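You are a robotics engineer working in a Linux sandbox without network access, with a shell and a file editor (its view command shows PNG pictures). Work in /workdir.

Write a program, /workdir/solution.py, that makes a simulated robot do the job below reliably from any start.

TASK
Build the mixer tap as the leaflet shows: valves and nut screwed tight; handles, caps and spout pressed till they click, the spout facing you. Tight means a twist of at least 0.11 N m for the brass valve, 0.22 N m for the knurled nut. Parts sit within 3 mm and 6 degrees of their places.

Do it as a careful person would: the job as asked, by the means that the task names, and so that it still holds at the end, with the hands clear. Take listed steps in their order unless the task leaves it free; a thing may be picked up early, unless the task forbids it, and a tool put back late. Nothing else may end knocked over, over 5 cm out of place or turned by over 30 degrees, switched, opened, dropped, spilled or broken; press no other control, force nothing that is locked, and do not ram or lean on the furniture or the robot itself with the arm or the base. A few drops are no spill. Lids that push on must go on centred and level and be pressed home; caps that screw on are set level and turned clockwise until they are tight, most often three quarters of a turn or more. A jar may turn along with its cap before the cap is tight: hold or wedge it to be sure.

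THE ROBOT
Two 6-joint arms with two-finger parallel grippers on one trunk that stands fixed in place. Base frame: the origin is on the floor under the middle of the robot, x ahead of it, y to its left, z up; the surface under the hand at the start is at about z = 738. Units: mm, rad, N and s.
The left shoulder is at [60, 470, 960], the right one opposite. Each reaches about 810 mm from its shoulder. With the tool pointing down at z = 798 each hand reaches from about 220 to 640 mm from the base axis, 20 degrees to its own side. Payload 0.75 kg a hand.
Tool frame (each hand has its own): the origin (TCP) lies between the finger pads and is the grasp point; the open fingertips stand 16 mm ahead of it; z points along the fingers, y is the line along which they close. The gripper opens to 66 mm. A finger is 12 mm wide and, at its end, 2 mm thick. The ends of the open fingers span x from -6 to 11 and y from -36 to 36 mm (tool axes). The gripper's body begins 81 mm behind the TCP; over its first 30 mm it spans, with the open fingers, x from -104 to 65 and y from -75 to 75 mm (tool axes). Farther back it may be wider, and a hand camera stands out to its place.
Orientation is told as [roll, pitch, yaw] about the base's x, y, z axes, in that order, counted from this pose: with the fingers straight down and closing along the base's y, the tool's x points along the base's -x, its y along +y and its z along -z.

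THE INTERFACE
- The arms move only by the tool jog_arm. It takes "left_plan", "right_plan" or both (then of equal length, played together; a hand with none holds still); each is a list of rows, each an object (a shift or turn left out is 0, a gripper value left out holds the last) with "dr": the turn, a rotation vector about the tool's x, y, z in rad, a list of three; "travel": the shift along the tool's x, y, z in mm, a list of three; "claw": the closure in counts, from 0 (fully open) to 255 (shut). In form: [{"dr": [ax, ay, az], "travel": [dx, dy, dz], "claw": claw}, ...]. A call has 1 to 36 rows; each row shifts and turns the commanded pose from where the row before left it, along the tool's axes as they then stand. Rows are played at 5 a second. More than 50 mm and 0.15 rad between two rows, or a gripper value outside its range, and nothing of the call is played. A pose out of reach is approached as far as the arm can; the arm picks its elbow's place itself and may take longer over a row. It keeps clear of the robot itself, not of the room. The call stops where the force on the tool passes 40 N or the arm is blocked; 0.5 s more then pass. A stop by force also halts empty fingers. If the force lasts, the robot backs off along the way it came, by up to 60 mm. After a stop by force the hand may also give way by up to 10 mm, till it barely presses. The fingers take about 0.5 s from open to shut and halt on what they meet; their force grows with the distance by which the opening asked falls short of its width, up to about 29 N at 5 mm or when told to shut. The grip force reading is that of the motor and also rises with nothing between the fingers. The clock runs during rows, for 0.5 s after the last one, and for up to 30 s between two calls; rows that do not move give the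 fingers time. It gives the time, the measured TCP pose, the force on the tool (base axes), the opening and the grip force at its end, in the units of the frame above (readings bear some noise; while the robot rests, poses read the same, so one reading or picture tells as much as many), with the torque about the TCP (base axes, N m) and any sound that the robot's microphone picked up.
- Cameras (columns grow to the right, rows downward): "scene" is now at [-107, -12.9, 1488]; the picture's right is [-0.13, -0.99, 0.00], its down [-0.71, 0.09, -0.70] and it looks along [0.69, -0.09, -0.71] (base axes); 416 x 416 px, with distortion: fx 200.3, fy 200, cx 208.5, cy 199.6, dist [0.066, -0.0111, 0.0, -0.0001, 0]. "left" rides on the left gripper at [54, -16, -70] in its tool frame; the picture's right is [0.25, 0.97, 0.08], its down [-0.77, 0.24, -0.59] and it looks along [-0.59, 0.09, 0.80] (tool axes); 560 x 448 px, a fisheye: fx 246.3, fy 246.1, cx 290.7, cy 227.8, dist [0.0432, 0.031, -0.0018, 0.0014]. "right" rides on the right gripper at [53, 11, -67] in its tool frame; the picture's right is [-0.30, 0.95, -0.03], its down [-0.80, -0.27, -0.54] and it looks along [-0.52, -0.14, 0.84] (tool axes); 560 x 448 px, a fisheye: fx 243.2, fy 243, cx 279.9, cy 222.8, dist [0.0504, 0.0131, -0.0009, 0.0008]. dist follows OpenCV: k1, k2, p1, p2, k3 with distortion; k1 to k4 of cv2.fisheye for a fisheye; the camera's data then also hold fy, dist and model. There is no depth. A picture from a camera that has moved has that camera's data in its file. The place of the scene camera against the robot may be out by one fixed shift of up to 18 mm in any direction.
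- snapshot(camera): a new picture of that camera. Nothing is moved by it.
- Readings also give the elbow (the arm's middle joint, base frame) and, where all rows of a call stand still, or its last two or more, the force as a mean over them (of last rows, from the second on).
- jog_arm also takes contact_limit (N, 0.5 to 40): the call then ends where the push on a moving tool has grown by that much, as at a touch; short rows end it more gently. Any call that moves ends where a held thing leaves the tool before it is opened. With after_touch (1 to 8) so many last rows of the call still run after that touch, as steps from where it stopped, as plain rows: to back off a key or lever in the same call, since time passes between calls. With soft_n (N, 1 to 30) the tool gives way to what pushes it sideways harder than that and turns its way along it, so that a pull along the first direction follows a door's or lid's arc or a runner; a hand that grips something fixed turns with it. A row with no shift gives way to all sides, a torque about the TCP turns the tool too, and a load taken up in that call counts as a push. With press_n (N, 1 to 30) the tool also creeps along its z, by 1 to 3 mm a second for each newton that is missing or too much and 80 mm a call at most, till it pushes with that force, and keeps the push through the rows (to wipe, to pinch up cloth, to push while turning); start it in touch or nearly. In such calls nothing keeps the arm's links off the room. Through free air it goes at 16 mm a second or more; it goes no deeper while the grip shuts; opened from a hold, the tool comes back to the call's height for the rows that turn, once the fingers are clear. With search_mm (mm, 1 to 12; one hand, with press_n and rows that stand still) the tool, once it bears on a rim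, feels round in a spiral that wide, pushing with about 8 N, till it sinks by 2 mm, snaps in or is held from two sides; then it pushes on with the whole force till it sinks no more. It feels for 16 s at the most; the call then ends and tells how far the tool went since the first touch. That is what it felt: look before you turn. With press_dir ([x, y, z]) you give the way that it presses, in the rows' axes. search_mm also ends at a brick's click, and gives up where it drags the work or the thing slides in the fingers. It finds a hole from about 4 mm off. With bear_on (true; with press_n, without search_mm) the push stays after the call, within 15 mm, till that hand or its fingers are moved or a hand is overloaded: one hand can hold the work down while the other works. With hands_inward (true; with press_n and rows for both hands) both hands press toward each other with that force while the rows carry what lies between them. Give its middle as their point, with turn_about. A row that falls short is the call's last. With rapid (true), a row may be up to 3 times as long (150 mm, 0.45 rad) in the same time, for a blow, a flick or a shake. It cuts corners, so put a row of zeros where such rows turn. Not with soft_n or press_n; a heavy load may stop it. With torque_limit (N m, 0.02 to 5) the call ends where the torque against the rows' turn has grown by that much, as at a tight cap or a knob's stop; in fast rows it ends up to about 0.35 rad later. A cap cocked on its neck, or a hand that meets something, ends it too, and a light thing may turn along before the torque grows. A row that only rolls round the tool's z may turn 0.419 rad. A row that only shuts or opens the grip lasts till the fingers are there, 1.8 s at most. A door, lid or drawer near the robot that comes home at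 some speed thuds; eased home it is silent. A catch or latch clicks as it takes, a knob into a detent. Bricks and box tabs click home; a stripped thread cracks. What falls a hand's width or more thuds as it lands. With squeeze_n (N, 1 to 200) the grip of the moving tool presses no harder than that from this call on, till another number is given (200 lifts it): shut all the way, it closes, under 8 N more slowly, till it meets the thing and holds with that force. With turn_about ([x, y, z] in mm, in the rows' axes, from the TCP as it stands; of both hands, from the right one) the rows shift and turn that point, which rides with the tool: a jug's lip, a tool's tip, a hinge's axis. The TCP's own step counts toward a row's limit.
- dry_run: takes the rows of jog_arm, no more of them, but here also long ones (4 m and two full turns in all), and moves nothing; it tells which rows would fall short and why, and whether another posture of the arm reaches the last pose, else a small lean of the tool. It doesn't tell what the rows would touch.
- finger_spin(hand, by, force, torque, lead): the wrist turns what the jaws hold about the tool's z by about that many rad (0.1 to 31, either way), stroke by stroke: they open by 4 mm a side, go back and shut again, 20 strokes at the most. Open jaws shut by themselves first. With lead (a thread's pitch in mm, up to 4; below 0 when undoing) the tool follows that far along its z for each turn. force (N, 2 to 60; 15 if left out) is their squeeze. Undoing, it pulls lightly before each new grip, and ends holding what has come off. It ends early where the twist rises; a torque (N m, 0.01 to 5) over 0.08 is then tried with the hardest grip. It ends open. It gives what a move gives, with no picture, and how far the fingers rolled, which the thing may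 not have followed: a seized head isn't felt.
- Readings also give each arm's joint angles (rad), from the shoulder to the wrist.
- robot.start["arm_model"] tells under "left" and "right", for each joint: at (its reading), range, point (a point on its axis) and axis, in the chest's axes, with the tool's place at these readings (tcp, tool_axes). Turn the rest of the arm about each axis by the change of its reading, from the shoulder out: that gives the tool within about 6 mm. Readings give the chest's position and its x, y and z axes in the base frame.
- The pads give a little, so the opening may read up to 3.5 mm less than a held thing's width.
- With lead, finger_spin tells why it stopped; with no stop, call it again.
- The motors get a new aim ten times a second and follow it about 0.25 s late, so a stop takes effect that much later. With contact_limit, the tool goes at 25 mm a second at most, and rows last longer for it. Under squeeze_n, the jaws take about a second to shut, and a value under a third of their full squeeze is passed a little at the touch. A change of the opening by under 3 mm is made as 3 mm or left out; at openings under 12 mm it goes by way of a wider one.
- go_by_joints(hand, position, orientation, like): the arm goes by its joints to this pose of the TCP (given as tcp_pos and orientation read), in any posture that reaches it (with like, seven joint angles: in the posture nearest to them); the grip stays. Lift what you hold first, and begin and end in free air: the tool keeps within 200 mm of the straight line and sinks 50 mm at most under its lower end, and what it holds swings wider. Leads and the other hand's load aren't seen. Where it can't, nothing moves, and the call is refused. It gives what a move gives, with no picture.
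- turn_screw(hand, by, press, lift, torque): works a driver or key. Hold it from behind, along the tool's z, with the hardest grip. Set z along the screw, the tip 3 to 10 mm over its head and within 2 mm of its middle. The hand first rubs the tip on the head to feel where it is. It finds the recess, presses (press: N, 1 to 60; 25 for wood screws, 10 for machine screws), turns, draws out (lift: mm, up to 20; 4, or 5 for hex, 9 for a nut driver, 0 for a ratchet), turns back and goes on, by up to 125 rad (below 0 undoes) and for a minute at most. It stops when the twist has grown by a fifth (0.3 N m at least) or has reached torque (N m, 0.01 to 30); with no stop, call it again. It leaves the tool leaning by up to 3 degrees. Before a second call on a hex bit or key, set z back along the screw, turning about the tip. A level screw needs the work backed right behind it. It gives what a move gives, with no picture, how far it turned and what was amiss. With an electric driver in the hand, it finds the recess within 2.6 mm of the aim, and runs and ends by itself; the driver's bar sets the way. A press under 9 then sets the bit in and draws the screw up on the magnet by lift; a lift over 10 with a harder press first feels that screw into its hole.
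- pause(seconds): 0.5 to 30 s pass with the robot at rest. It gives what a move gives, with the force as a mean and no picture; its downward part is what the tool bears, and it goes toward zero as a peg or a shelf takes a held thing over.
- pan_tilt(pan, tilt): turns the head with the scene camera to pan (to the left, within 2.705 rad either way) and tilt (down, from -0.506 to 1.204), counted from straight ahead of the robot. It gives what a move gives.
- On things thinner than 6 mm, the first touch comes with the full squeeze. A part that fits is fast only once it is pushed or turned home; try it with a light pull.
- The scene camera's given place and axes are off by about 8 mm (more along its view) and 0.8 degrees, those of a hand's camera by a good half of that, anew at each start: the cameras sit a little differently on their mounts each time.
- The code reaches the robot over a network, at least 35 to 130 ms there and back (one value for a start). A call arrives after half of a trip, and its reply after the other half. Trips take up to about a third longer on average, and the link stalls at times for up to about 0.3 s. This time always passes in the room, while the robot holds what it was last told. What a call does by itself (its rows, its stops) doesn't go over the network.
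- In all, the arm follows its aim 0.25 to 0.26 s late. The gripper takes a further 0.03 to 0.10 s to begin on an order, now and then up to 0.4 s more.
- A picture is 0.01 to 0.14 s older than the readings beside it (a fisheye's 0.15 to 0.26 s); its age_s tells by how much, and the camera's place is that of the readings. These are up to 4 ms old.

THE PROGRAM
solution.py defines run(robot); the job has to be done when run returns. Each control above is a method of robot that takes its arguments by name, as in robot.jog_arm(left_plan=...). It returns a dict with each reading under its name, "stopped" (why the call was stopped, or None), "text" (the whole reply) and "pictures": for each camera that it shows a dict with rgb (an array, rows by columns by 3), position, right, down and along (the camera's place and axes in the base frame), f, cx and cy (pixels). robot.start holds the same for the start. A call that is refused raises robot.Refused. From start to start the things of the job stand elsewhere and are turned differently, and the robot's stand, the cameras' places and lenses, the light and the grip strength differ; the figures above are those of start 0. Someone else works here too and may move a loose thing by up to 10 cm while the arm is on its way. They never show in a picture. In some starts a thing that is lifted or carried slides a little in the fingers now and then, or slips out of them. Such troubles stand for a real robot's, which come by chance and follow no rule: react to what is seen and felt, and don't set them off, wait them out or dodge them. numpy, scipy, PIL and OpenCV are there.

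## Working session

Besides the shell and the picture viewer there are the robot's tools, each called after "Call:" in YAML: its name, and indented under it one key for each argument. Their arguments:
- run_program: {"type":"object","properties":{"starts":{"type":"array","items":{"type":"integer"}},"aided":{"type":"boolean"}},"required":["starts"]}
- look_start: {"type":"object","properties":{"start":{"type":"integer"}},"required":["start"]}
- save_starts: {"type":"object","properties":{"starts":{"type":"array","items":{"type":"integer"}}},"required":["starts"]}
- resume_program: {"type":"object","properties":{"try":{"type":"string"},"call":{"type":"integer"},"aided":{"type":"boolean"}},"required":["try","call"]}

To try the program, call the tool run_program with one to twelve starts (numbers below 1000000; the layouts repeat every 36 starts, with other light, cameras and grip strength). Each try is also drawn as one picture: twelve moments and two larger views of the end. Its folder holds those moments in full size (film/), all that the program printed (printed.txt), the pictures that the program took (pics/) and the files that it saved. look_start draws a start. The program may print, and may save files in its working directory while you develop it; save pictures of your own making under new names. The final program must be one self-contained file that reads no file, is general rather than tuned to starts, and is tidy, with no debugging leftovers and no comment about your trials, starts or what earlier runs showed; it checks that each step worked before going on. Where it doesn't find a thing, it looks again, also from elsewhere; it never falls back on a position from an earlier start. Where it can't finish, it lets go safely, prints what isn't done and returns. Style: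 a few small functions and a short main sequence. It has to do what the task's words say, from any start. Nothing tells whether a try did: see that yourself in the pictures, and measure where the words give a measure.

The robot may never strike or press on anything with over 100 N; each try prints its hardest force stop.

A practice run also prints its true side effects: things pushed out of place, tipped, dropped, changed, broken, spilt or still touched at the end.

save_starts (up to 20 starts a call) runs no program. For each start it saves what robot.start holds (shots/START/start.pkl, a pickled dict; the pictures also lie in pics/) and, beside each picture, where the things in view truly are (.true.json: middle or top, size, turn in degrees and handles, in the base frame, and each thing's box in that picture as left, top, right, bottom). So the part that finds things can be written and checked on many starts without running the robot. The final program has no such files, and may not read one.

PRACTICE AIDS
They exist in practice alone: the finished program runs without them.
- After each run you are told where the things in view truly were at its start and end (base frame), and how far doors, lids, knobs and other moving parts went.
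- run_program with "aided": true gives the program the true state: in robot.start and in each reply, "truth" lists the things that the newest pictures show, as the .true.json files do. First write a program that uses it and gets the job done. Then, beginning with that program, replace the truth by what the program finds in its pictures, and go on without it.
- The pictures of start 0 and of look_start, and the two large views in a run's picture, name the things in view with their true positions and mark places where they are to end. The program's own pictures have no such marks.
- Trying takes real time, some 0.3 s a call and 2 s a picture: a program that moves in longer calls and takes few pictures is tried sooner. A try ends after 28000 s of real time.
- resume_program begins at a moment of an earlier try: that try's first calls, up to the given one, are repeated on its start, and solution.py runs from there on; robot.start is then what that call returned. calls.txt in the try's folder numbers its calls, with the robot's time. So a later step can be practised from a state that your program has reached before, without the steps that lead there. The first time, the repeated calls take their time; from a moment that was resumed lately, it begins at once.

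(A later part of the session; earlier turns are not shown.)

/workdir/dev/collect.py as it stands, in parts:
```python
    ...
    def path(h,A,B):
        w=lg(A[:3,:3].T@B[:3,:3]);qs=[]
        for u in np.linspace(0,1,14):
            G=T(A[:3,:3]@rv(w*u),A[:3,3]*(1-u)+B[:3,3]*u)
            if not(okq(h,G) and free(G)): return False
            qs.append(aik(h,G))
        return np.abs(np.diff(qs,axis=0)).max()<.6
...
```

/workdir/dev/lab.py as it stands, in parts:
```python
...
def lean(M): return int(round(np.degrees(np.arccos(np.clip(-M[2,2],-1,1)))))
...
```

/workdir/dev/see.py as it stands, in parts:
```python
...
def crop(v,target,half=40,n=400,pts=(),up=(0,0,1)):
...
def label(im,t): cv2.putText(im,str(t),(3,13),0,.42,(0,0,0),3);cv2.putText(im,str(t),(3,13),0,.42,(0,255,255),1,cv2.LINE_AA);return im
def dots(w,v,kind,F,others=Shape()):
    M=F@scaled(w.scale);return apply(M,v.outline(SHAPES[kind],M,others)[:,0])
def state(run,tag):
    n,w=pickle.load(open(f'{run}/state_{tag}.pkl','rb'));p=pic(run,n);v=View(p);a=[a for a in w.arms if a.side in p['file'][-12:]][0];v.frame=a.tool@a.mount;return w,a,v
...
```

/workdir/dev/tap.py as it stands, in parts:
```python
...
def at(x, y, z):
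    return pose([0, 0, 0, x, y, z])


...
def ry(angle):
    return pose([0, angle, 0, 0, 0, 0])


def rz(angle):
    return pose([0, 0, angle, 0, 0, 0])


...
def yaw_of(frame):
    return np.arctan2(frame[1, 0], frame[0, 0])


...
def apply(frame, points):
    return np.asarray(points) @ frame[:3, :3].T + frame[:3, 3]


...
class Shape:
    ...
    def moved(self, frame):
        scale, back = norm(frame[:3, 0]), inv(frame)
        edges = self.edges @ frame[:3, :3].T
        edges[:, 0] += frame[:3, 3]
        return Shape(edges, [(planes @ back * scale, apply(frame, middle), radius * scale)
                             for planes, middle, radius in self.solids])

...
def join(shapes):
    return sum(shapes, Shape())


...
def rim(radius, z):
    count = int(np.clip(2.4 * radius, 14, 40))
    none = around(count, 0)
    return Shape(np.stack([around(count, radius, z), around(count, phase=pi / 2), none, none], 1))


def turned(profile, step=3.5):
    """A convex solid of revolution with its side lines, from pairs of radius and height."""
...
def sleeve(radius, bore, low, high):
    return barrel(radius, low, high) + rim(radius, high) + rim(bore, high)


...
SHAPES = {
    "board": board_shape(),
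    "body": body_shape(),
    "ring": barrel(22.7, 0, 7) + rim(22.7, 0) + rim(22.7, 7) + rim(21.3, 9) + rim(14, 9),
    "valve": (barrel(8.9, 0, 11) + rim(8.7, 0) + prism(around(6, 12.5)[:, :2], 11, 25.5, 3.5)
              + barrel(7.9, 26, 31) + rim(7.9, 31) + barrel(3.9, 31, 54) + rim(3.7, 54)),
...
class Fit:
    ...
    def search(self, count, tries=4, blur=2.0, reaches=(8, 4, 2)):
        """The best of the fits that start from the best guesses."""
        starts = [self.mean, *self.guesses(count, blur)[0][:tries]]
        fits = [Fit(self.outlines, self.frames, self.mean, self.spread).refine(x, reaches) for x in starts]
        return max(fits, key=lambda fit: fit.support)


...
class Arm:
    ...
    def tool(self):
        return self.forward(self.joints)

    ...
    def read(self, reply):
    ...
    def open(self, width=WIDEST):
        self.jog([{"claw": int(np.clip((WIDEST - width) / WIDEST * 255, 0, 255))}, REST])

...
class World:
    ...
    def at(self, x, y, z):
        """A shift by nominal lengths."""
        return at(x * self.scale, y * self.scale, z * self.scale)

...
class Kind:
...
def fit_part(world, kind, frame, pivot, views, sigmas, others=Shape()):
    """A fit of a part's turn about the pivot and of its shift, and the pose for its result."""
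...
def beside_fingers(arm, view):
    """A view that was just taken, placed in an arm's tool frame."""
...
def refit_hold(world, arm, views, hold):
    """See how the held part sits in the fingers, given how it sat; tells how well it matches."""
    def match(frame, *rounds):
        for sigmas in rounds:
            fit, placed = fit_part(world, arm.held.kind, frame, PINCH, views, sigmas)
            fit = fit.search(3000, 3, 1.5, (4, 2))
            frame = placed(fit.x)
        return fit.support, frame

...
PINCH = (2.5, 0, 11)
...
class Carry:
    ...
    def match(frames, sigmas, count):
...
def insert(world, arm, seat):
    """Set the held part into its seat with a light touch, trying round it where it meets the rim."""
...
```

```bash
cd /workdir && cat > tmp/hy2.py <<'E'
import sys;sys.path.insert(0,'/workdir/dev')
from det import *
import re,lab
def spin(w,a,views,frame,sig,rounds=2):
    for r in range(rounds):
        fit,placed=fit_part(w,'handle',frame,PINCH,views,(0.012,0.015,0.02,1,0.5,1));ax=frame[:3,2]
        fit.spread[:3,:3]+=np.outer(ax,ax)*sig**2
        fit=fit.search(3000,3,1.5,(4,2));frame=placed(fit.x)
    return fit.support,frame
E=[];ims=[]
for run in sorted(glob.glob('/workdir/runs/04[3-5]_*')):
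    try: L=open(run+'/out.txt').read().split('\n')
    except: continue
    for l,nx in zip(L,L[1:]):
        m=re.match(r'\[(\d+)\] +hold .* handle .*T\[.*\] y(-?\d+)',l)
        if not m or ' hold ' in nx: continue
        w,a,v=state(run,int(m[1]));V=[beside_fingers(a,v)];T=int(m[2])
        err=lambda H:(np.degrees(yaw_of(inv(w.body)@a.tool@H))-T+45)%90-45
        h=a.hold;e=[err(h)]
        for d in (-5,5):
            p=h@rz(np.radians(d));refit_hold(w,a,V,p);e.append(err(a.hold))
        for d in (0,-5,5):
            s,H=spin(w,a,V,h@rz(np.radians(d)),.07);e.append(err(H))
        E.append(e+[lab.lean(a.tool),s])
        if len(E)%12==1: ims.append(label(crop(V[0],apply(H,(0,0,12)),36,400,[dots(w,V[0],'handle',H)],up=(1,0,0)),f'{e[-1]:.1f}'))
E=np.array(E);print(len(E));print('mean',E.mean(0));print('rms',np.sqrt((E**2).mean(0)));print('max',np.abs(E).max(0));print(E[np.abs(E[:,3:6]).max(1)>2.5])
cv2.imwrite('/workdir/tmp/a.png',np.hstack(ims[:4]))
E
export OMP_NUM_THREADS=1 OPENBLAS_NUM_THREADS=1; python tmp/hy2.py
```

```text
86
mean [-0.7 -3.   2.4 -0.8 -1.6 -0.3 11.7  0.6]
rms [ 1.6  3.5  2.7  1.9  2.9  1.8 19.3  0.6]
max [ 3.3  8.3  4.8  3.8 13.1  3.6 51.   0.7]
[[  1.1  -3.2   2.7   1.   -3.    1.    0.    0.6]
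 [ -2.6  -3.9   2.8  -3.1  -3.1  -2.2   1.    0.6]
 [ -1.6  -4.9   3.2  -1.8  -2.6  -1.7  31.    0.6]
 [  1.   -4.9   4.    1.3  -6.7   1.4  40.    0.6]
 [ -1.7  -3.4   1.6  -2.2  -2.5   1.3   1.    0.5]
 [ -2.3  -7.5   2.4  -2.5  -2.7   2.2   1.    0.5]
 [ -2.8  -6.8   1.7  -3.7  -4.   -3.4  47.    0.5]
 [ -2.9  -6.7   2.1  -3.8  -3.8  -3.5  48.    0.5]
 [ -3.3  -7.4   1.6  -3.7 -12.7  -3.5  49.    0.5]
 [ -3.   -7.4   1.9  -3.8 -13.1  -2.6  50.    0.5]
 [ -3.   -8.2   2.   -3.4  -5.5  -2.6  50.    0.5]
 [ -2.8  -8.3   2.1  -3.1  -2.9  -2.7  51.    0.5]
 [  2.7  -2.2   4.2   2.4  -2.4   2.9  29.    0.5]
 [ -1.2  -2.5   3.3  -1.4  -1.7   2.9   1.    0.5]
 [  0.2  -3.6   3.2   3.   -2.5   3.   40.    0.7]
 [  1.8  -2.7   4.8   3.2  -2.4   3.6  40.    0.6]
 [ -2.6  -3.5   2.   -2.7  -2.7  -2.2   1.    0.6]
 [ -0.9  -2.7   3.4  -1.   -1.1   3.4   1.    0.6]
 [ -0.8  -2.3   3.3  -0.6  -1.3   3.2   1.    0.6]
 [  1.3  -1.6   3.4   1.6   1.5   2.9   1.    0.6]
 [ -2.7  -4.4   2.7  -2.9  -3.   -2.7   1.    0.6]
 [ -2.4  -2.7   3.   -2.5  -2.5  -2.5   1.    0.6]
 [ -2.2  -3.9   3.5  -2.5  -2.5  -2.5   1.    0.6]
 [ -1.9  -3.3   1.1  -2.4  -2.6  -2.2   1.    0.6]
 [ -3.1  -5.1   1.4  -3.6  -3.7   1.3   3.    0.5]]
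```

View /workdir/tmp/a.png

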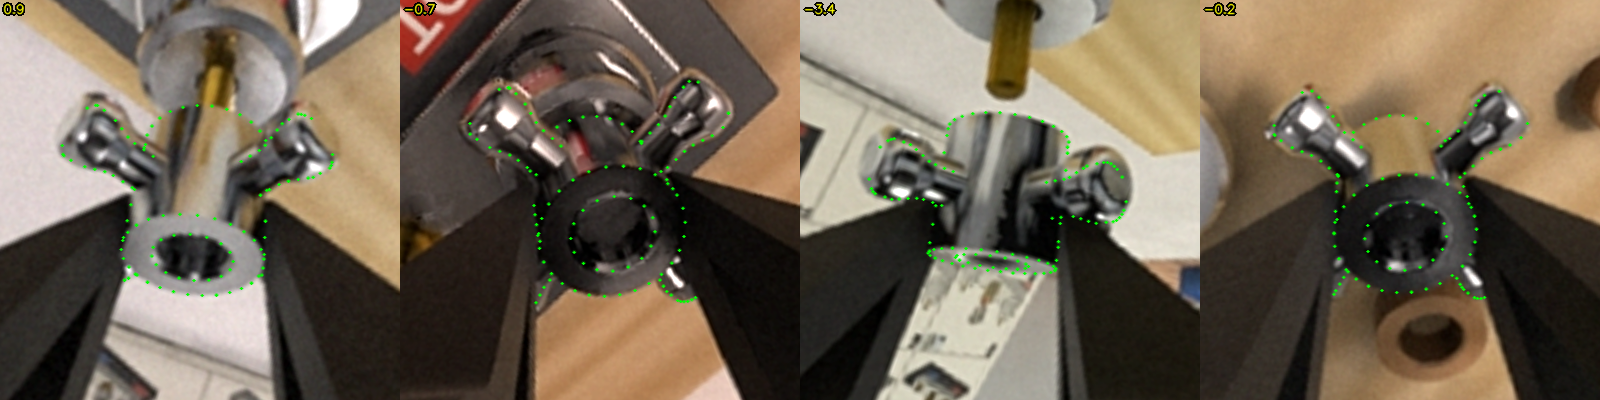

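```bash
cd /workdir && cat > tmp/hy3.py <<'E'
import sys;sys.path.insert(0,'/workdir/dev')
from det import *
import re,lab
def spin(w,a,views,frame,sig,rounds=2):
    for r in range(rounds):
        fit,placed=fit_part(w,'handle',frame,PINCH,views,(0.012,0.015,0.02,1,0.5,1));ax=frame[:3,2]
        fit.spread[:3,:3]+=np.outer(ax,ax)*sig**2
        fit=fit.search(3000,3,1.5,(4,2));frame=placed(fit.x)
    return fit.support,frame
D=[]
for run in sorted(glob.glob('/workdir/runs/04[3-5]_*')):
    try: L=open(run+'/out.txt').read().split('\n')
    except: continue
    for l,nx in zip(L,L[1:]):
        m=re.match(r'\[(\d+)\] +hold .* handle .*T\[(.*)\] y(-?\d+)',l)
        if not m or ' hold ' in nx: continue
        w,a,v=state(run,int(m[1]));D.append((w,a,[beside_fingers(a,v)],int(m[3]),np.array(m[2].split(),float)))
def shape(r0,r,a,b,c,rt,z=14.3):
    spoke = turned([(r0, 12), (r0, 18)], 2) + turned([(r0, 18), (r, a), (r, b), (rt, c)], 1.5)
    return sleeve(12, 6.9, 0, 25) + rim(12, 0)+ join(spoke.moved(rz(i * pi / 2) @ at(0, 0, z) @ ry(pi / 2)) for i in range(4))
def test(P):
    SHAPES['handle']=shape(*P);E=[]
    for w,a,V,T,xyz in D:
        e=[]
        for d in (-4,4,0):
            s,H=spin(w,a,V,a.hold@rz(np.radians(d)),.05);M=inv(w.body)@a.tool@H;e.append((np.degrees(yaw_of(M))-T+45)%90-45)
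        E.append(e+[s,norm(apply(M,(0,0,12))[:2]/w.scale-xyz[:2])])
    E=np.array(E);return f'{P} rms {np.sqrt((E[:,:3]**2).mean(0))} max {np.abs(E[:,:3]).max(0)} s {E[:,3].mean():.3f} xy {np.median(E[:,4]):.2f}'
from multiprocessing import Pool
for l in Pool(2).imap(test,eval(sys.argv[1])): print(l,flush=True)
E
export OMP_NUM_THREADS=1 OPENBLAS_NUM_THREADS=1; time python tmp/hy3.py "[(3.2,4.8,23,25.7,27.6,2.5),(3.2,5.2,23,25.7,27.6,2.5),(3.2,5.2,23,26.2,28.3,3),(3.4,5.2,23,26.2,28.3,3),(3.4,5.5,23,26.2,28.3,3),(3.4,5.5,23,26.5,29,3),(3.6,5.5,23,26,28,3.5),(3.4,5.0,22,26,28,3.5),(3.4,5.2,23,26,28,3.5,14),(3.4,5.2,23,26,28,3.5,13.6)]"
```

```text
(3.2, 4.8, 23, 25.7, 27.6, 2.5) rms [2.1 1.7 1.8] max [5.3 3.5 3.9] s 0.595 xy 0.96
(3.2, 5.2, 23, 25.7, 27.6, 2.5) rms [2.9 1.4 1.6] max [10.6  4.9  5.4] s 0.593 xy 1.07
(3.2, 5.2, 23, 26.2, 28.3, 3) rms [1.7 1.2 1.2] max [7.4 2.6 2.9] s 0.595 xy 1.02
(3.4, 5.2, 23, 26.2, 28.3, 3) rms [1.8 1.1 1.2] max [7.7 2.5 2.6] s 0.594 xy 1.02
(3.4, 5.5, 23, 26.2, 28.3, 3) rms [2.7 1.2 1.3] max [10.8  4.1  5.1] s 0.584 xy 1.05
(3.4, 5.5, 23, 26.5, 29, 3) rms [2.6 1.2 1.2] max [10.7  4.6  4. ] s 0.580 xy 1.12
(3.6, 5.5, 23, 26, 28, 3.5) rms [2.7 1.1 1.4] max [9.8 5.  5.7] s 0.590 xy 1.06
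(3.4, 5.0, 22, 26, 28, 3.5) rms [2.5 1.2 1.3] max [10.6  2.6  2.8] s 0.604 xy 0.94
(3.4, 5.2, 23, 26, 28, 3.5, 14) rms [2.3 1.3 1.3] max [9.4 2.4 2.6] s 0.606 xy 1.05
(3.4, 5.2, 23, 26, 28, 3.5, 13.6) rms [2.2 1.6 1.6] max [6.6 4.4 5.1] s 0.605 xy 1.07
real	1m12.994s
user	2m19.018s
sys	0m0.713s
```

```bash
cd /workdir && export OMP_NUM_THREADS=1 OPENBLAS_NUM_THREADS=1; sed -i 's/max {np.abs(E\[:,:3\]).max(0)}/max {np.abs(E[:,:3]).max(0)} n3 {(np.abs(E[:,:3])>3).sum(0)}/' tmp/hy3.py; python tmp/hy3.py "[(r0,r,a,b,c,rt,14.2) for r0 in (3.3,3.55) for r in (4.9,5.1) for a in (22,23) for b,c,rt in ((26,28,3.5),(26.3,28.5,3.5),(26.5,28.6,2.8))]" | sort -t'[' -k2 | cut -c1-150
```

```text
(3.3, 5.1, 22, 26.5, 28.6, 2.8, 14.2) rms [1.5 1.2 1.2] max [7.2 5.3 2.7] n3 [2 1 0] s 0.596 xy 1.01
(3.3, 5.1, 23, 26.5, 28.6, 2.8, 14.2) rms [1.5 1.2 1.3] max [3.7 2.7 3. ] n3 [2 0 0] s 0.593 xy 0.99
(3.55, 4.9, 22, 26.5, 28.6, 2.8, 14.2) rms [1.5 1.3 1.3] max [3.  2.8 2.9] n3 [0 0 0] s 0.595 xy 0.99
(3.3, 4.9, 22, 26.5, 28.6, 2.8, 14.2) rms [1.5 1.3 1.4] max [3.1 2.9 3.1] n3 [1 0 1] s 0.598 xy 1.00
(3.55, 4.9, 23, 26.3, 28.5, 3.5, 14.2) rms [1.6 1.4 1.4] max [3.  2.9 2.9] n3 [0 0 0] s 0.595 xy 1.00
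(3.55, 4.9, 23, 26.5, 28.6, 2.8, 14.2) rms [1.6 1.4 1.5] max [3.  2.9 3. ] n3 [0 0 0] s 0.593 xy 1.01
(3.55, 5.1, 23, 26.5, 28.6, 2.8, 14.2) rms [1.7 1.2 1.3] max [7.5 2.6 2.6] n3 [3 0 0] s 0.591 xy 1.00
(3.55, 4.9, 22, 26.3, 28.5, 3.5, 14.2) rms [1.7 1.2 1.4] max [8.  2.8 2.9] n3 [1 0 0] s 0.597 xy 0.98
(3.3, 4.9, 22, 26.3, 28.5, 3.5, 14.2) rms [1.7 1.3 1.4] max [6.2 2.9 3.2] n3 [2 0 1] s 0.599 xy 0.98
(3.3, 4.9, 23, 26.3, 28.5, 3.5, 14.2) rms [1.7 1.4 1.5] max [3.3 3.3 3.3] n3 [1 3 2] s 0.597 xy 1.01
(3.3, 4.9, 23, 26, 28, 3.5, 14.2) rms [1.7 1.4 1.5] max [3.5 3.3 3.2] n3 [2 2 2] s 0.601 xy 1.01
(3.3, 4.9, 23, 26.5, 28.6, 2.8, 14.2) rms [1.7 1.5 1.5] max [3.3 3.3 3.3] n3 [3 2 3] s 0.594 xy 1.02
(3.3, 4.9, 22, 26, 28, 3.5, 14.2) rms [1.8 1.3 1.4] max [8.  2.8 3.1] n3 [4 0 1] s 0.603 xy 1.00
(3.55, 4.9, 22, 26, 28, 3.5, 14.2) rms [1.8 1.3 1.4] max [8.5 2.8 2.8] n3 [2 0 0] s 0.602 xy 0.98
(3.55, 4.9, 23, 26, 28, 3.5, 14.2) rms [1.8 1.3 1.5] max [8.6 3.  2.9] n3 [3 1 0] s 0.599 xy 1.00
(3.55, 5.1, 22, 26.5, 28.6, 2.8, 14.2) rms [1.9 1.2 1.1] max [8.1 5.5 2.6] n3 [4 1 0] s 0.596 xy 1.00
(3.55, 5.1, 23, 26.3, 28.5, 3.5, 14.2) rms [2.2 1.2 1.3] max [10.4  2.5  2.6] n3 [5 0 0] s 0.598 xy 1.00
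(3.3, 5.1, 23, 26.3, 28.5, 3.5, 14.2) rms [2.2 1.2 1.3] max [10.4  2.6  2.9] n3 [5 0 0] s 0.600 xy 0.98
(3.3, 5.1, 23, 26, 28, 3.5, 14.2) rms [2.2 1.3 1.3] max [9.9 2.6 2.7] n3 [5 0 0] s 0.604 xy 1.00
(3.3, 5.1, 22, 26.3, 28.5, 3.5, 14.2) rms [2.4 1.2 1.2] max [9.2 5.2 2.8] n3 [7 1 0] s 0.600 xy 0.96
(3.3, 5.1, 22, 26, 28, 3.5, 14.2) rms [2.4 1.2 1.2] max [9.3 5.2 2.9] n3 [7 1 0] s 0.605 xy 0.93
(3.55, 5.1, 23, 26, 28, 3.5, 14.2) rms [2.5 1.2 1.3] max [10.3  2.4  2.5] n3 [5 0 0] s 0.602 xy 1.01
(3.55, 5.1, 22, 26.3, 28.5, 3.5, 14.2) rms [2.6 1.2 1.2] max [10.2  5.5  2.8] n3 [7 1 0] s 0.599 xy 0.99
(3.55, 5.1, 22, 26, 28, 3.5, 14.2) rms [2.6 1.2 1.2] max [9.2 5.5 2.9] n3 [8 1 0] s 0.603 xy 1.04
```

```bash
cd /workdir && cmp solution.py runs/049_start216/solution.py && echo same && wc solution.py && python -c "import ast;ast.parse(open('solution.py').read());print('parses')" && grep -nE "open\(|pickle|np\.load|imread|imwrite|truth|\.save\(|start [0-9]|trial|earlier run|debug|TODO" solution.py; ls runs | tail -20
```

```text
same
 2021 11618 91050 solution.py
parses
637:    def open(self, width=WIDEST):
641:        self.open(0)
913:                arm.open()
1031:            arm.open(width)
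1058:    arm.open()
1227:    arm.open(min(openings, key=lambda opening: round(min(99, crowding(arm, part.frame @ grip, opening, obstacles)))))
1288:    arm.open(arm.width + 12)
1508:    arm.open(opening)
1520:        arm.open(arm.width + 14)
1523:        arm.open()
1556:        arm.open(26)
1831:    arm.open()
1855:        arm.open()
1877:    arm.open(kind.press_width * world.scale)
1889:    arm.open()
1962:                arm.open(arm.width + 12)
046_start170
046_start171
046_start175
046_start177
048_start178
048_start179
048_start193
048_start195
048_start197
048_start201
048_start205
048_start213
049_start216
049_start217
049_start218
049_start219
049_start221
049_start223
049_start224
049_start225
```

```bash
cd /workdir && sed -n 1,420p solution.py
```

```text
"""Build the mixer tap.

The board, the body and the parts are found by fitting their outlines to the pictures. The same
fits tell how far each arm's joint readings are off. Sizes are nominal: they are multiplied by one
common scale, which is measured as well. Units are mm, rad and N; poses are 4 x 4 matrices.
"""
from collections import Counter
from copy import copy
from dataclasses import dataclass, replace
from itertools import combinations, product

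import cv2
import numpy as np
from numpy import pi
from numpy.linalg import inv, norm
from scipy.spatial import ConvexHull
from scipy.spatial.transform import Rotation


class Failed(Exception):
    """A step did not work."""


# ---------------------------------------------------------------- poses

def pose(vector):
    """The pose with this rotation vector and shift."""
    out = np.eye(4)
    out[:3, :3] = cv2.Rodrigues(np.array(vector[:3], float))[0]
    out[:3, 3] = vector[3:]
    return out


def at(x, y, z):
    return pose([0, 0, 0, x, y, z])


def rx(angle):
    return pose([angle, 0, 0, 0, 0, 0])


def ry(angle):
    return pose([0, angle, 0, 0, 0, 0])


def rz(angle):
    return pose([0, 0, angle, 0, 0, 0])


def scaled(scale):
    return np.diag([scale, scale, scale, 1.0])


def turn_of(frame):
    return Rotation.from_matrix(frame[:3, :3]).as_rotvec()


def yaw_of(frame):
    return np.arctan2(frame[1, 0], frame[0, 0])


def wrap(angle):
    return (angle + pi) % (2 * pi) - pi


def apply(frame, points):
    return np.asarray(points) @ frame[:3, :3].T + frame[:3, 3]


def between(start, end, share):
    """The pose that lies this share of the straight way from start to end."""
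    return at(*(end - start)[:3, 3] * share) @ start @ pose([*turn_of(inv(start) @ end) * share, 0, 0, 0])


DOWN = ry(pi)


# ---------------------------------------------------------------- shapes

class Shape:
    """Convex solids and samples of their edges.

    A solid is (planes, middle, radius). A sample is a point, a tangent and two normals: it is
    part of the outline unless both normals face the eye or both face away.
    """

    def __init__(self, edges=(), solids=()):
        self.edges = np.reshape(edges, (-1, 4, 3))
        self.solids = list(solids)

    def __add__(self, other):
        return Shape(np.vstack([self.edges, other.edges]), self.solids + other.solids)

    def moved(self, frame):
        scale, back = norm(frame[:3, 0]), inv(frame)
        edges = self.edges @ frame[:3, :3].T
        edges[:, 0] += frame[:3, 3]
        return Shape(edges, [(planes @ back * scale, apply(frame, middle), radius * scale)
                             for planes, middle, radius in self.solids])

    def hides(self, points, eye):
        hidden = np.zeros(len(points), bool)
        length = norm(eye - points, axis=1)
        ray = (eye - points) / length[:, None]
        for planes, middle, radius in self.solids:
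            off = eye - middle
            near = np.flatnonzero(off @ off - (ray @ off) ** 2 < radius ** 2)
            if len(near):
                rate = ray[near] @ planes[:, :3].T + 1e-9
                cut = -(points[near] @ planes[:, :3].T + planes[:, 3] + 0.2) / rate
                leave = np.where(rate > 0, cut, length[near, None]).min(1)
                hidden[near] |= np.where(rate < 0, cut, 0).max(1) < leave
        return hidden

    def outline(self, eye):
        facing = ((eye - self.edges[:, :1]) * self.edges[:, 2:]).sum(2)
        edges = self.edges[facing.prod(1) <= 0]
        return edges[~self.hides(edges[:, 0], eye)]

    def distance(self, points, most=30):
        """How far each point is at least from the solids."""
        gap = np.full(len(points), float(most))
        low, high = points.min(0), points.max(0)
        for planes, middle, radius in self.solids:
            if norm(middle - middle.clip(low, high)) < radius + most:
                near = ((points - middle) ** 2).sum(1) < (radius + most) ** 2
                outside = (points[near] @ planes[:, :3].T + planes[:, 3]).max(1)
                gap[near] = np.minimum(gap[near], outside)
        return gap


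def solid(corners):
    corners = np.array(corners, float)
    middle = (corners.min(0) + corners.max(0)) / 2
    planes = np.unique(ConvexHull(corners).equations.round(4), axis=0)
    return Shape(solids=[(planes, middle, norm(corners - middle, axis=1).max())])


def line(start, end, step=4):
    way = np.subtract(end, start)
    count = max(1, int(norm(way) / step))
    return Shape([[start + way * (i + 0.5) / count, way / norm(way), 0 * way, 0 * way]
                  for i in range(count)])


def join(shapes):
    return sum(shapes, Shape())


def loop(corners, z, step=5):
    return join(line((*a, z), (*b, z), step) for a, b in zip(corners, np.roll(corners, 1, 0)))


def oblong(x, y, half_x, half_y):
    return np.array([(-1, -1), (1, -1), (1, 1), (-1, 1)]) * (half_x, half_y) + (x, y)


def slab(corners, low, high, step):
    return solid([(*c, z) for c in corners for z in (low, high)]) + loop(corners, high, step)


def prism(corners, low, high, step):
    uprights = join(line((*c, low), (*c, high)) for c in corners)
    return slab(corners, low, high, step) + loop(corners, low, step) + uprights


def around(count, radius=1.0, z=0.0, phase=0.0):
    angle = np.arange(count) * 2 * pi / count + phase
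    return np.c_[radius * np.cos(angle), radius * np.sin(angle), np.full(count, z)]


def rim(radius, z):
    count = int(np.clip(2.4 * radius, 14, 40))
    none = around(count, 0)
    return Shape(np.stack([around(count, radius, z), around(count, phase=pi / 2), none, none], 1))


def turned(profile, step=3.5):
    """A convex solid of revolution with its side lines, from pairs of radius and height."""
    points, samples = np.array([(radius, 0, z) for radius, z in profile], float), []
    normals = np.cross((0, 1, 0), np.diff(points, axis=0))
    for start, end, normal in zip(points, points[1:], normals):
        samples += [(point, way, apply(rz(-pi / 32), normal), apply(rz(pi / 32), normal))
                    for point, way, _, _ in line(start, end, step).edges]
    samples += [(point, (0, 1, 0), *pair) for point, *pair in zip(points[1:], normals, normals[1:])]
    return (join(Shape(samples).moved(rz(i * pi / 16)) for i in range(32))
            + solid(np.vstack([around(20, radius, z) for radius, z in profile])))


def barrel(radius, low, high):
    return turned([(radius, low), (radius, high)])


def sleeve(radius, bore, low, high):
    return barrel(radius, low, high) + rim(radius, high) + rim(bore, high)


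def board_shape():
    socket = sleeve(16.8, 10.1, 0, 13.5)
    cap_seat = barrel(13.2, 0, 12.2) + rim(13.2, 12.2)
    ring_seat = Shape(solids=barrel(17, 0, 8).solids)
    fixtures = [(socket, -190, 0), (socket, 190, 0), (cap_seat, -270, -95), (cap_seat, 270, -95),
                (ring_seat, -190, -95), (ring_seat, 190, -95),
                (barrel(8.6, 0, 14) + rim(8.6, 14), -275, -10),
                (barrel(16.8, 0, 30) + rim(16.8, 0) + rim(16.8, 30), 345, 20)]
    plate = oblong(0, 0, 390, 150)
    return (slab(plate, -12, 0, 12) + loop(plate, -12, 12)
            + join(shape.moved(at(x, y, 0)) for shape, x, y in fixtures))


def body_shape():
    deck = np.vstack([around(16, 27, phase=-pi / 2)[:9, :2] + (83, 0),
                      [(-100, 27), (-107, 24), (-110, 17), (-110, -17), (-107, -24), (-100, -27)]])
    ends = join(sleeve(13.3, 9.9, 50, 61).moved(at(x, 0, 0)) + loop(oblong(x, -42, 25, 9), 24.8)
                for x in (-80, 80))
    return (prism(oblong(0, 0, 129.8, 54.8), 0.2, 24.3, 7) + slab(deck, 24, 48.7, 8)
            + sleeve(16, 13.2, 50, 84.6) + ends)


def handle_shape():
    spoke = turned([(3.2, 12), (3.2, 18)], 2) + turned([(3.2, 18), (4.8, 23), (4.8, 25.7), (2.5, 27.6)], 1.5)
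    return (sleeve(12, 6.9, 0, 25) + rim(12, 0)
            + join(spoke.moved(rz(i * pi / 2) @ at(0, 0, 14.3) @ ry(pi / 2)) for i in range(4)))


def spout_shape():
    bend = join(barrel(9.1, -7.5, 7.5).moved(at(0, -48, 129.5) @ rx(a) @ at(0, 48, 0))
                for a in (np.arange(10) + 0.5) * pi / 10)
    outlet = barrel(11, 105.5, 122) + rim(11, 105.5) + rim(11, 122) + barrel(9.1, 122, 129.5)
    return (barrel(9.2, 0, 28.5) + rim(9.2, 0) + barrel(13, 28.5, 31.7) + rim(13, 31.7) + rim(9.4, 31.8)
            + barrel(9.1, 31.7, 129.5) + bend + outlet.moved(at(0, -96, 0)))


SHAPES = {
    "board": board_shape(),
    "body": body_shape(),
    "ring": barrel(22.7, 0, 7) + rim(22.7, 0) + rim(22.7, 7) + rim(21.3, 9) + rim(14, 9),
    "valve": (barrel(8.9, 0, 11) + rim(8.7, 0) + prism(around(6, 12.5)[:, :2], 11, 25.5, 3.5)
              + barrel(7.9, 26, 31) + rim(7.9, 31) + barrel(3.9, 31, 54) + rim(3.7, 54)),
    "cover": barrel(18.4, 0, 25) + rim(18.5, 0) + rim(18.4, 25) + rim(15.3, 28) + rim(4.5, 28),
    "bush": (barrel(12.4, 0, 20) + rim(12.4, 0) + rim(9.7, 0) + rim(16, 20)
             + sleeve(16, 9.7, 20, 28)),
    "nut": barrel(21.3, 0, 22) + rim(21.3, 0) + rim(17, 0) + rim(19.7, 24.5) + rim(10.5, 24.5),
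    "handle": handle_shape(),
    "cap": barrel(6, 0, 4.3) + rim(6, 0) + barrel(10.3, 4.3, 12.5) + rim(10.3, 4.3) + rim(10.3, 12.5),
    "spout": spout_shape(),
}

# One finger in the tool frame, with y counted from its pad: two solids and its sharpest edges.
FINGER = [[(8.5, 0, 16), (8.5, 1.8, 16), (-1, 0, 16), (-1, 1.8, 16),
           (-27, 7, -54), (22, 7, -54), (20, 27, -41), (-22, 27, -41)],
          [(16, 19, -23), (18, 33, -28), (22, 42, -42), (24, 42, -85), (24, 7, -85),
           (-30, 7, -85), (-30, 42, -85), (-27, 7, -50), (-22, 40, -42), (-17, 19, -23)]]
FINGER_SOLID = join(solid(corners) for corners in FINGER)
FINGER_BACK = line((8.7, 2.6, 14), (17.1, 20.5, -27))
FINGER_PAD = line((7.5, 0.1, 15.9), (0, -0.2, 15.1), 1.8) + line((-1.6, 0, 14), (-26.1, 6.9, -53.9))


def finger_frames(width):
    return [np.diag([1.0, side, 1, 1]) @ at(0, width / 2, 0) for side in (-1, 1)]


# ---------------------------------------------------------------- fitting outlines to pictures

def sample(image, pixels, how=cv2.INTER_LINEAR):
    where = pixels.astype("f4").reshape(len(pixels), -1, 2)
    return cv2.remap(image, where, None, how).reshape(pixels.shape[:-1] + image.shape[2:])


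class View:
    """A picture, the pose of its camera and the shape of whatever rides in front of that."""

    def __init__(self, picture):
        self.lens = picture
        self.image = cv2.GaussianBlur(picture["rgb"].astype("f4"), (0, 0), 0.6)
        axes = np.transpose([picture["right"], picture["down"], picture["along"]])
        self.frame = pose([*turn_of(axes), *picture["position"]])
        self.cover = Shape()
        self.edge_maps, self.tints, self.located = {}, None, False

    @property
    def eye(self):
        return self.frame[:3, 3]

    def project(self, points):
        """The pixels of points in the camera's frame."""
        lens, k = self.lens, self.lens["dist"]
        off = np.hypot(points[..., 0], points[..., 1]) + 1e-9
        r = np.arctan2(off, points[..., 2])
        if lens["model"] != "fisheye":
            r, k = np.tan(r.clip(0, 1.05)), (k[0], k[1], k[4], 0)
        s = r * r
        r = r * (1 + s * (k[0] + s * (k[1] + s * (k[2] + s * k[3]))))
        return points[..., :2] * (r / off)[..., None] * (lens["f"], lens["fy"]) + (lens["cx"], lens["cy"])

    def shows(self, points, others=Shape()):
        local = apply(inv(self.frame), points)
        pixels = self.project(local)
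        shown = ((pixels > 4) & (pixels < np.subtract(self.image.shape[1::-1], 5))).all(1)
        shown &= local[:, 2] > 0.47 * norm(local, axis=1)
        shown[shown] = ~(self.cover + others).hides(points[shown], self.eye)
        return shown

    def values(self, image, points):
        """What an image of this view holds at these points."""
        return sample(image, self.project(apply(inv(self.frame), points)))

    def outline(self, shape, frame, others=Shape()):
        """The samples of a shape's edges that this picture should show."""
        edges = shape.outline(apply(inv(frame), self.eye))
        return edges[self.shows(apply(frame, edges[:, 0]), others)]

    def edge_map(self, blur):
        """Strength (in thousandths) and doubled direction of the edge at each pixel."""
        if blur not in self.edge_maps:
            image = cv2.GaussianBlur(np.log(self.image + 15), (0, 0), blur)
            gx, gy = cv2.Sobel(image, -1, 1, 0) * blur, cv2.Sobel(image, -1, 0, 1) * blur
            field = np.stack([(gx * gx - gy * gy).sum(2), 2 * (gx * gy).sum(2)], 2)
            self.edge_maps[blur] = (1000 * field / (norm(field, axis=2, keepdims=True) + 0.7)).astype("i2")
        return self.edge_maps[blur]

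    def crossings(self, pixels, normals, reach):
        """Offsets and strengths (0 to 1) of the four best edges along each normal."""
        steps = np.arange(-reach - 1.5, reach + 1.6, 0.5)
        beside = np.array([-1.5, 0, 1.5])[:, None] * (normals[:, None, None, ::-1] * (1, -1))
        across = pixels[:, None] + steps[:, None] * normals[:, None]
        strip = sample(self.image, across[:, :, None] + beside, cv2.INTER_CUBIC)
        strip /= strip.mean((1, 2, 3), keepdims=True) + 15
        jump = (strip[:, 4:] - strip[:, :-4]).mean(2)
        size = np.sqrt(jump.mean(2) ** 2 + 4 * jump.var(2))
        askew = np.abs((strip[:, 3:-3, 2] - strip[:, 3:-3, 0]).mean(2))
        before, here, after = size[:, :-2], size[:, 1:-1], size[:, 2:]
        peak = (here > before) & (here >= after)
        strength = peak * (here - 0.47 * askew).clip(0) ** 2
        offset = steps[3:-3] + peak * (before - after) / np.minimum(before + after - 2 * here, -1e-6) / 4
        best = np.argsort(-strength, 1)[:, :4]
        return (np.take_along_axis(offset, best, 1),
                np.take_along_axis(strength / (strength + 0.15 ** 2), best, 1))


class Fit:
    """Finds the numbers x for which outlines fall on the edges in pictures.

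    outlines holds pairs of a view and edge samples; frames(x) gives for each pair the samples'
    frame as seen from the camera. mean and spread (a covariance) are what is known beforehand.
    """

    def __init__(self, outlines, frames, mean, spread):
        self.outlines, self.frames = outlines, frames
        self.mean, self.spread = np.array(mean, float), spread
        self.x, self.covariance = self.mean, spread
        self.found = [np.zeros(len(edges)) for _, edges in outlines]

    @property
    def support(self):
        """The share of the samples that lie on an edge."""
        return sum(f.sum() for f in self.found) / (sum(map(len, self.found)) + 5)

    def linear(self, x):
        frames = np.array([self.frames(x + d) for d in 1e-4 * np.eye(len(x) + 1, len(x), -1)])
        for i, (view, edges) in enumerate(self.outlines):
            if len(edges):
                turned = edges[:, 0] @ frames[:, i, :3, :3].transpose(0, 2, 1)
                pixels = view.project(turned + frames[:, i, None, :3, 3])
                along = view.project(apply(frames[0, i], edges[:, 0] + 0.2 * edges[:, 1])) - pixels[0]
                normals = along[:, ::-1] * (1, -1) / (norm(along, axis=1, keepdims=True) + 1e-12)
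                yield i, view, pixels[0], normals, (pixels[1:] - pixels[0]) / 1e-4

    def thinned(self):
        """The same fit, with just one of the samples that fall on each spot of a picture."""
        outlines = list(self.outlines)
        for i, view, pixels, _, _ in self.linear(self.mean):
            outlines[i] = view, outlines[i][1][np.unique(pixels // 3 @ (1, 1000), return_index=True)[1]]
        return Fit(outlines, self.frames, self.mean, self.spread)

    def guesses(self, count, blur):
        """Random draws of x, the best matching first, and how well they match."""
        draws = np.random.default_rng(0).standard_normal((count, len(self.mean)))
        draws = (draws @ np.linalg.cholesky(self.spread).T).astype("f4")
        score, total = np.zeros(count), 5
        for _, view, pixels, normals, slopes in self.linear(self.mean):
            some = slice(None, None, 1 + len(pixels) // 150)
            (nx, ny), slopes = normals[some].T, slopes[:, some].astype("f4")
            seen = sample(view.edge_map(blur), pixels[some].astype("f4") + np.tensordot(draws, slopes, 1))
            score += seen.reshape(count, -1) @ np.c_[nx * nx - ny * ny, 2 * nx * ny].astype("f4").ravel()
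            total += len(nx)
        order = np.argsort(-score)
        return self.mean + draws[order], score[order] / total / 1000

    def refine(self, x, reaches=(8, 4, 2)):
        known = inv(self.spread)
        for reach in reaches:
            rows = [(np.full(len(pixels), i), (slopes * normals).sum(2).T,
                     *view.crossings(pixels, normals, reach))
                    for i, view, pixels, normals, slopes in self.linear(x)]
            if not rows:
                return self
            owner, slope, offset, strength = map(np.concatenate, zip(*rows))
            step = np.zeros(len(x))
            for sigma in np.geomspace(0.6, 0.25, 6) * reach:
                miss = offset - (slope @ step)[:, None]
                weight = strength * np.exp(-0.5 * (miss / sigma) ** 2)
                weight /= (weight.sum(1, keepdims=True) + 0.15) * 6 * sigma ** 2
                certainty = slope.T @ (slope * weight.sum(1)[:, None]) + known
                pull = slope.T @ (weight * miss).sum(1) + known @ (self.mean - x - step)
                step += np.linalg.solve(certainty, pull)
            x = x + step
        found = (np.sqrt(strength) * np.exp(-0.5 * miss ** 2)).max(1)
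        self.x, self.covariance = x, inv((certainty + certainty.T) / 2)
        self.found = [found[owner == i] for i in range(len(self.outlines))]
        return self

    def search(self, count, tries=4, blur=2.0, reaches=(8, 4, 2)):
        """The best of the fits that start from the best guesses."""
        starts = [self.mean, *self.guesses(count, blur)[0][:tries]]
        fits = [Fit(self.outlines, self.frames, self.mean, self.spread).refine(x, reaches) for x in starts]
        return max(fits, key=lambda fit: fit.support)


def spread_of(*sigmas):
```

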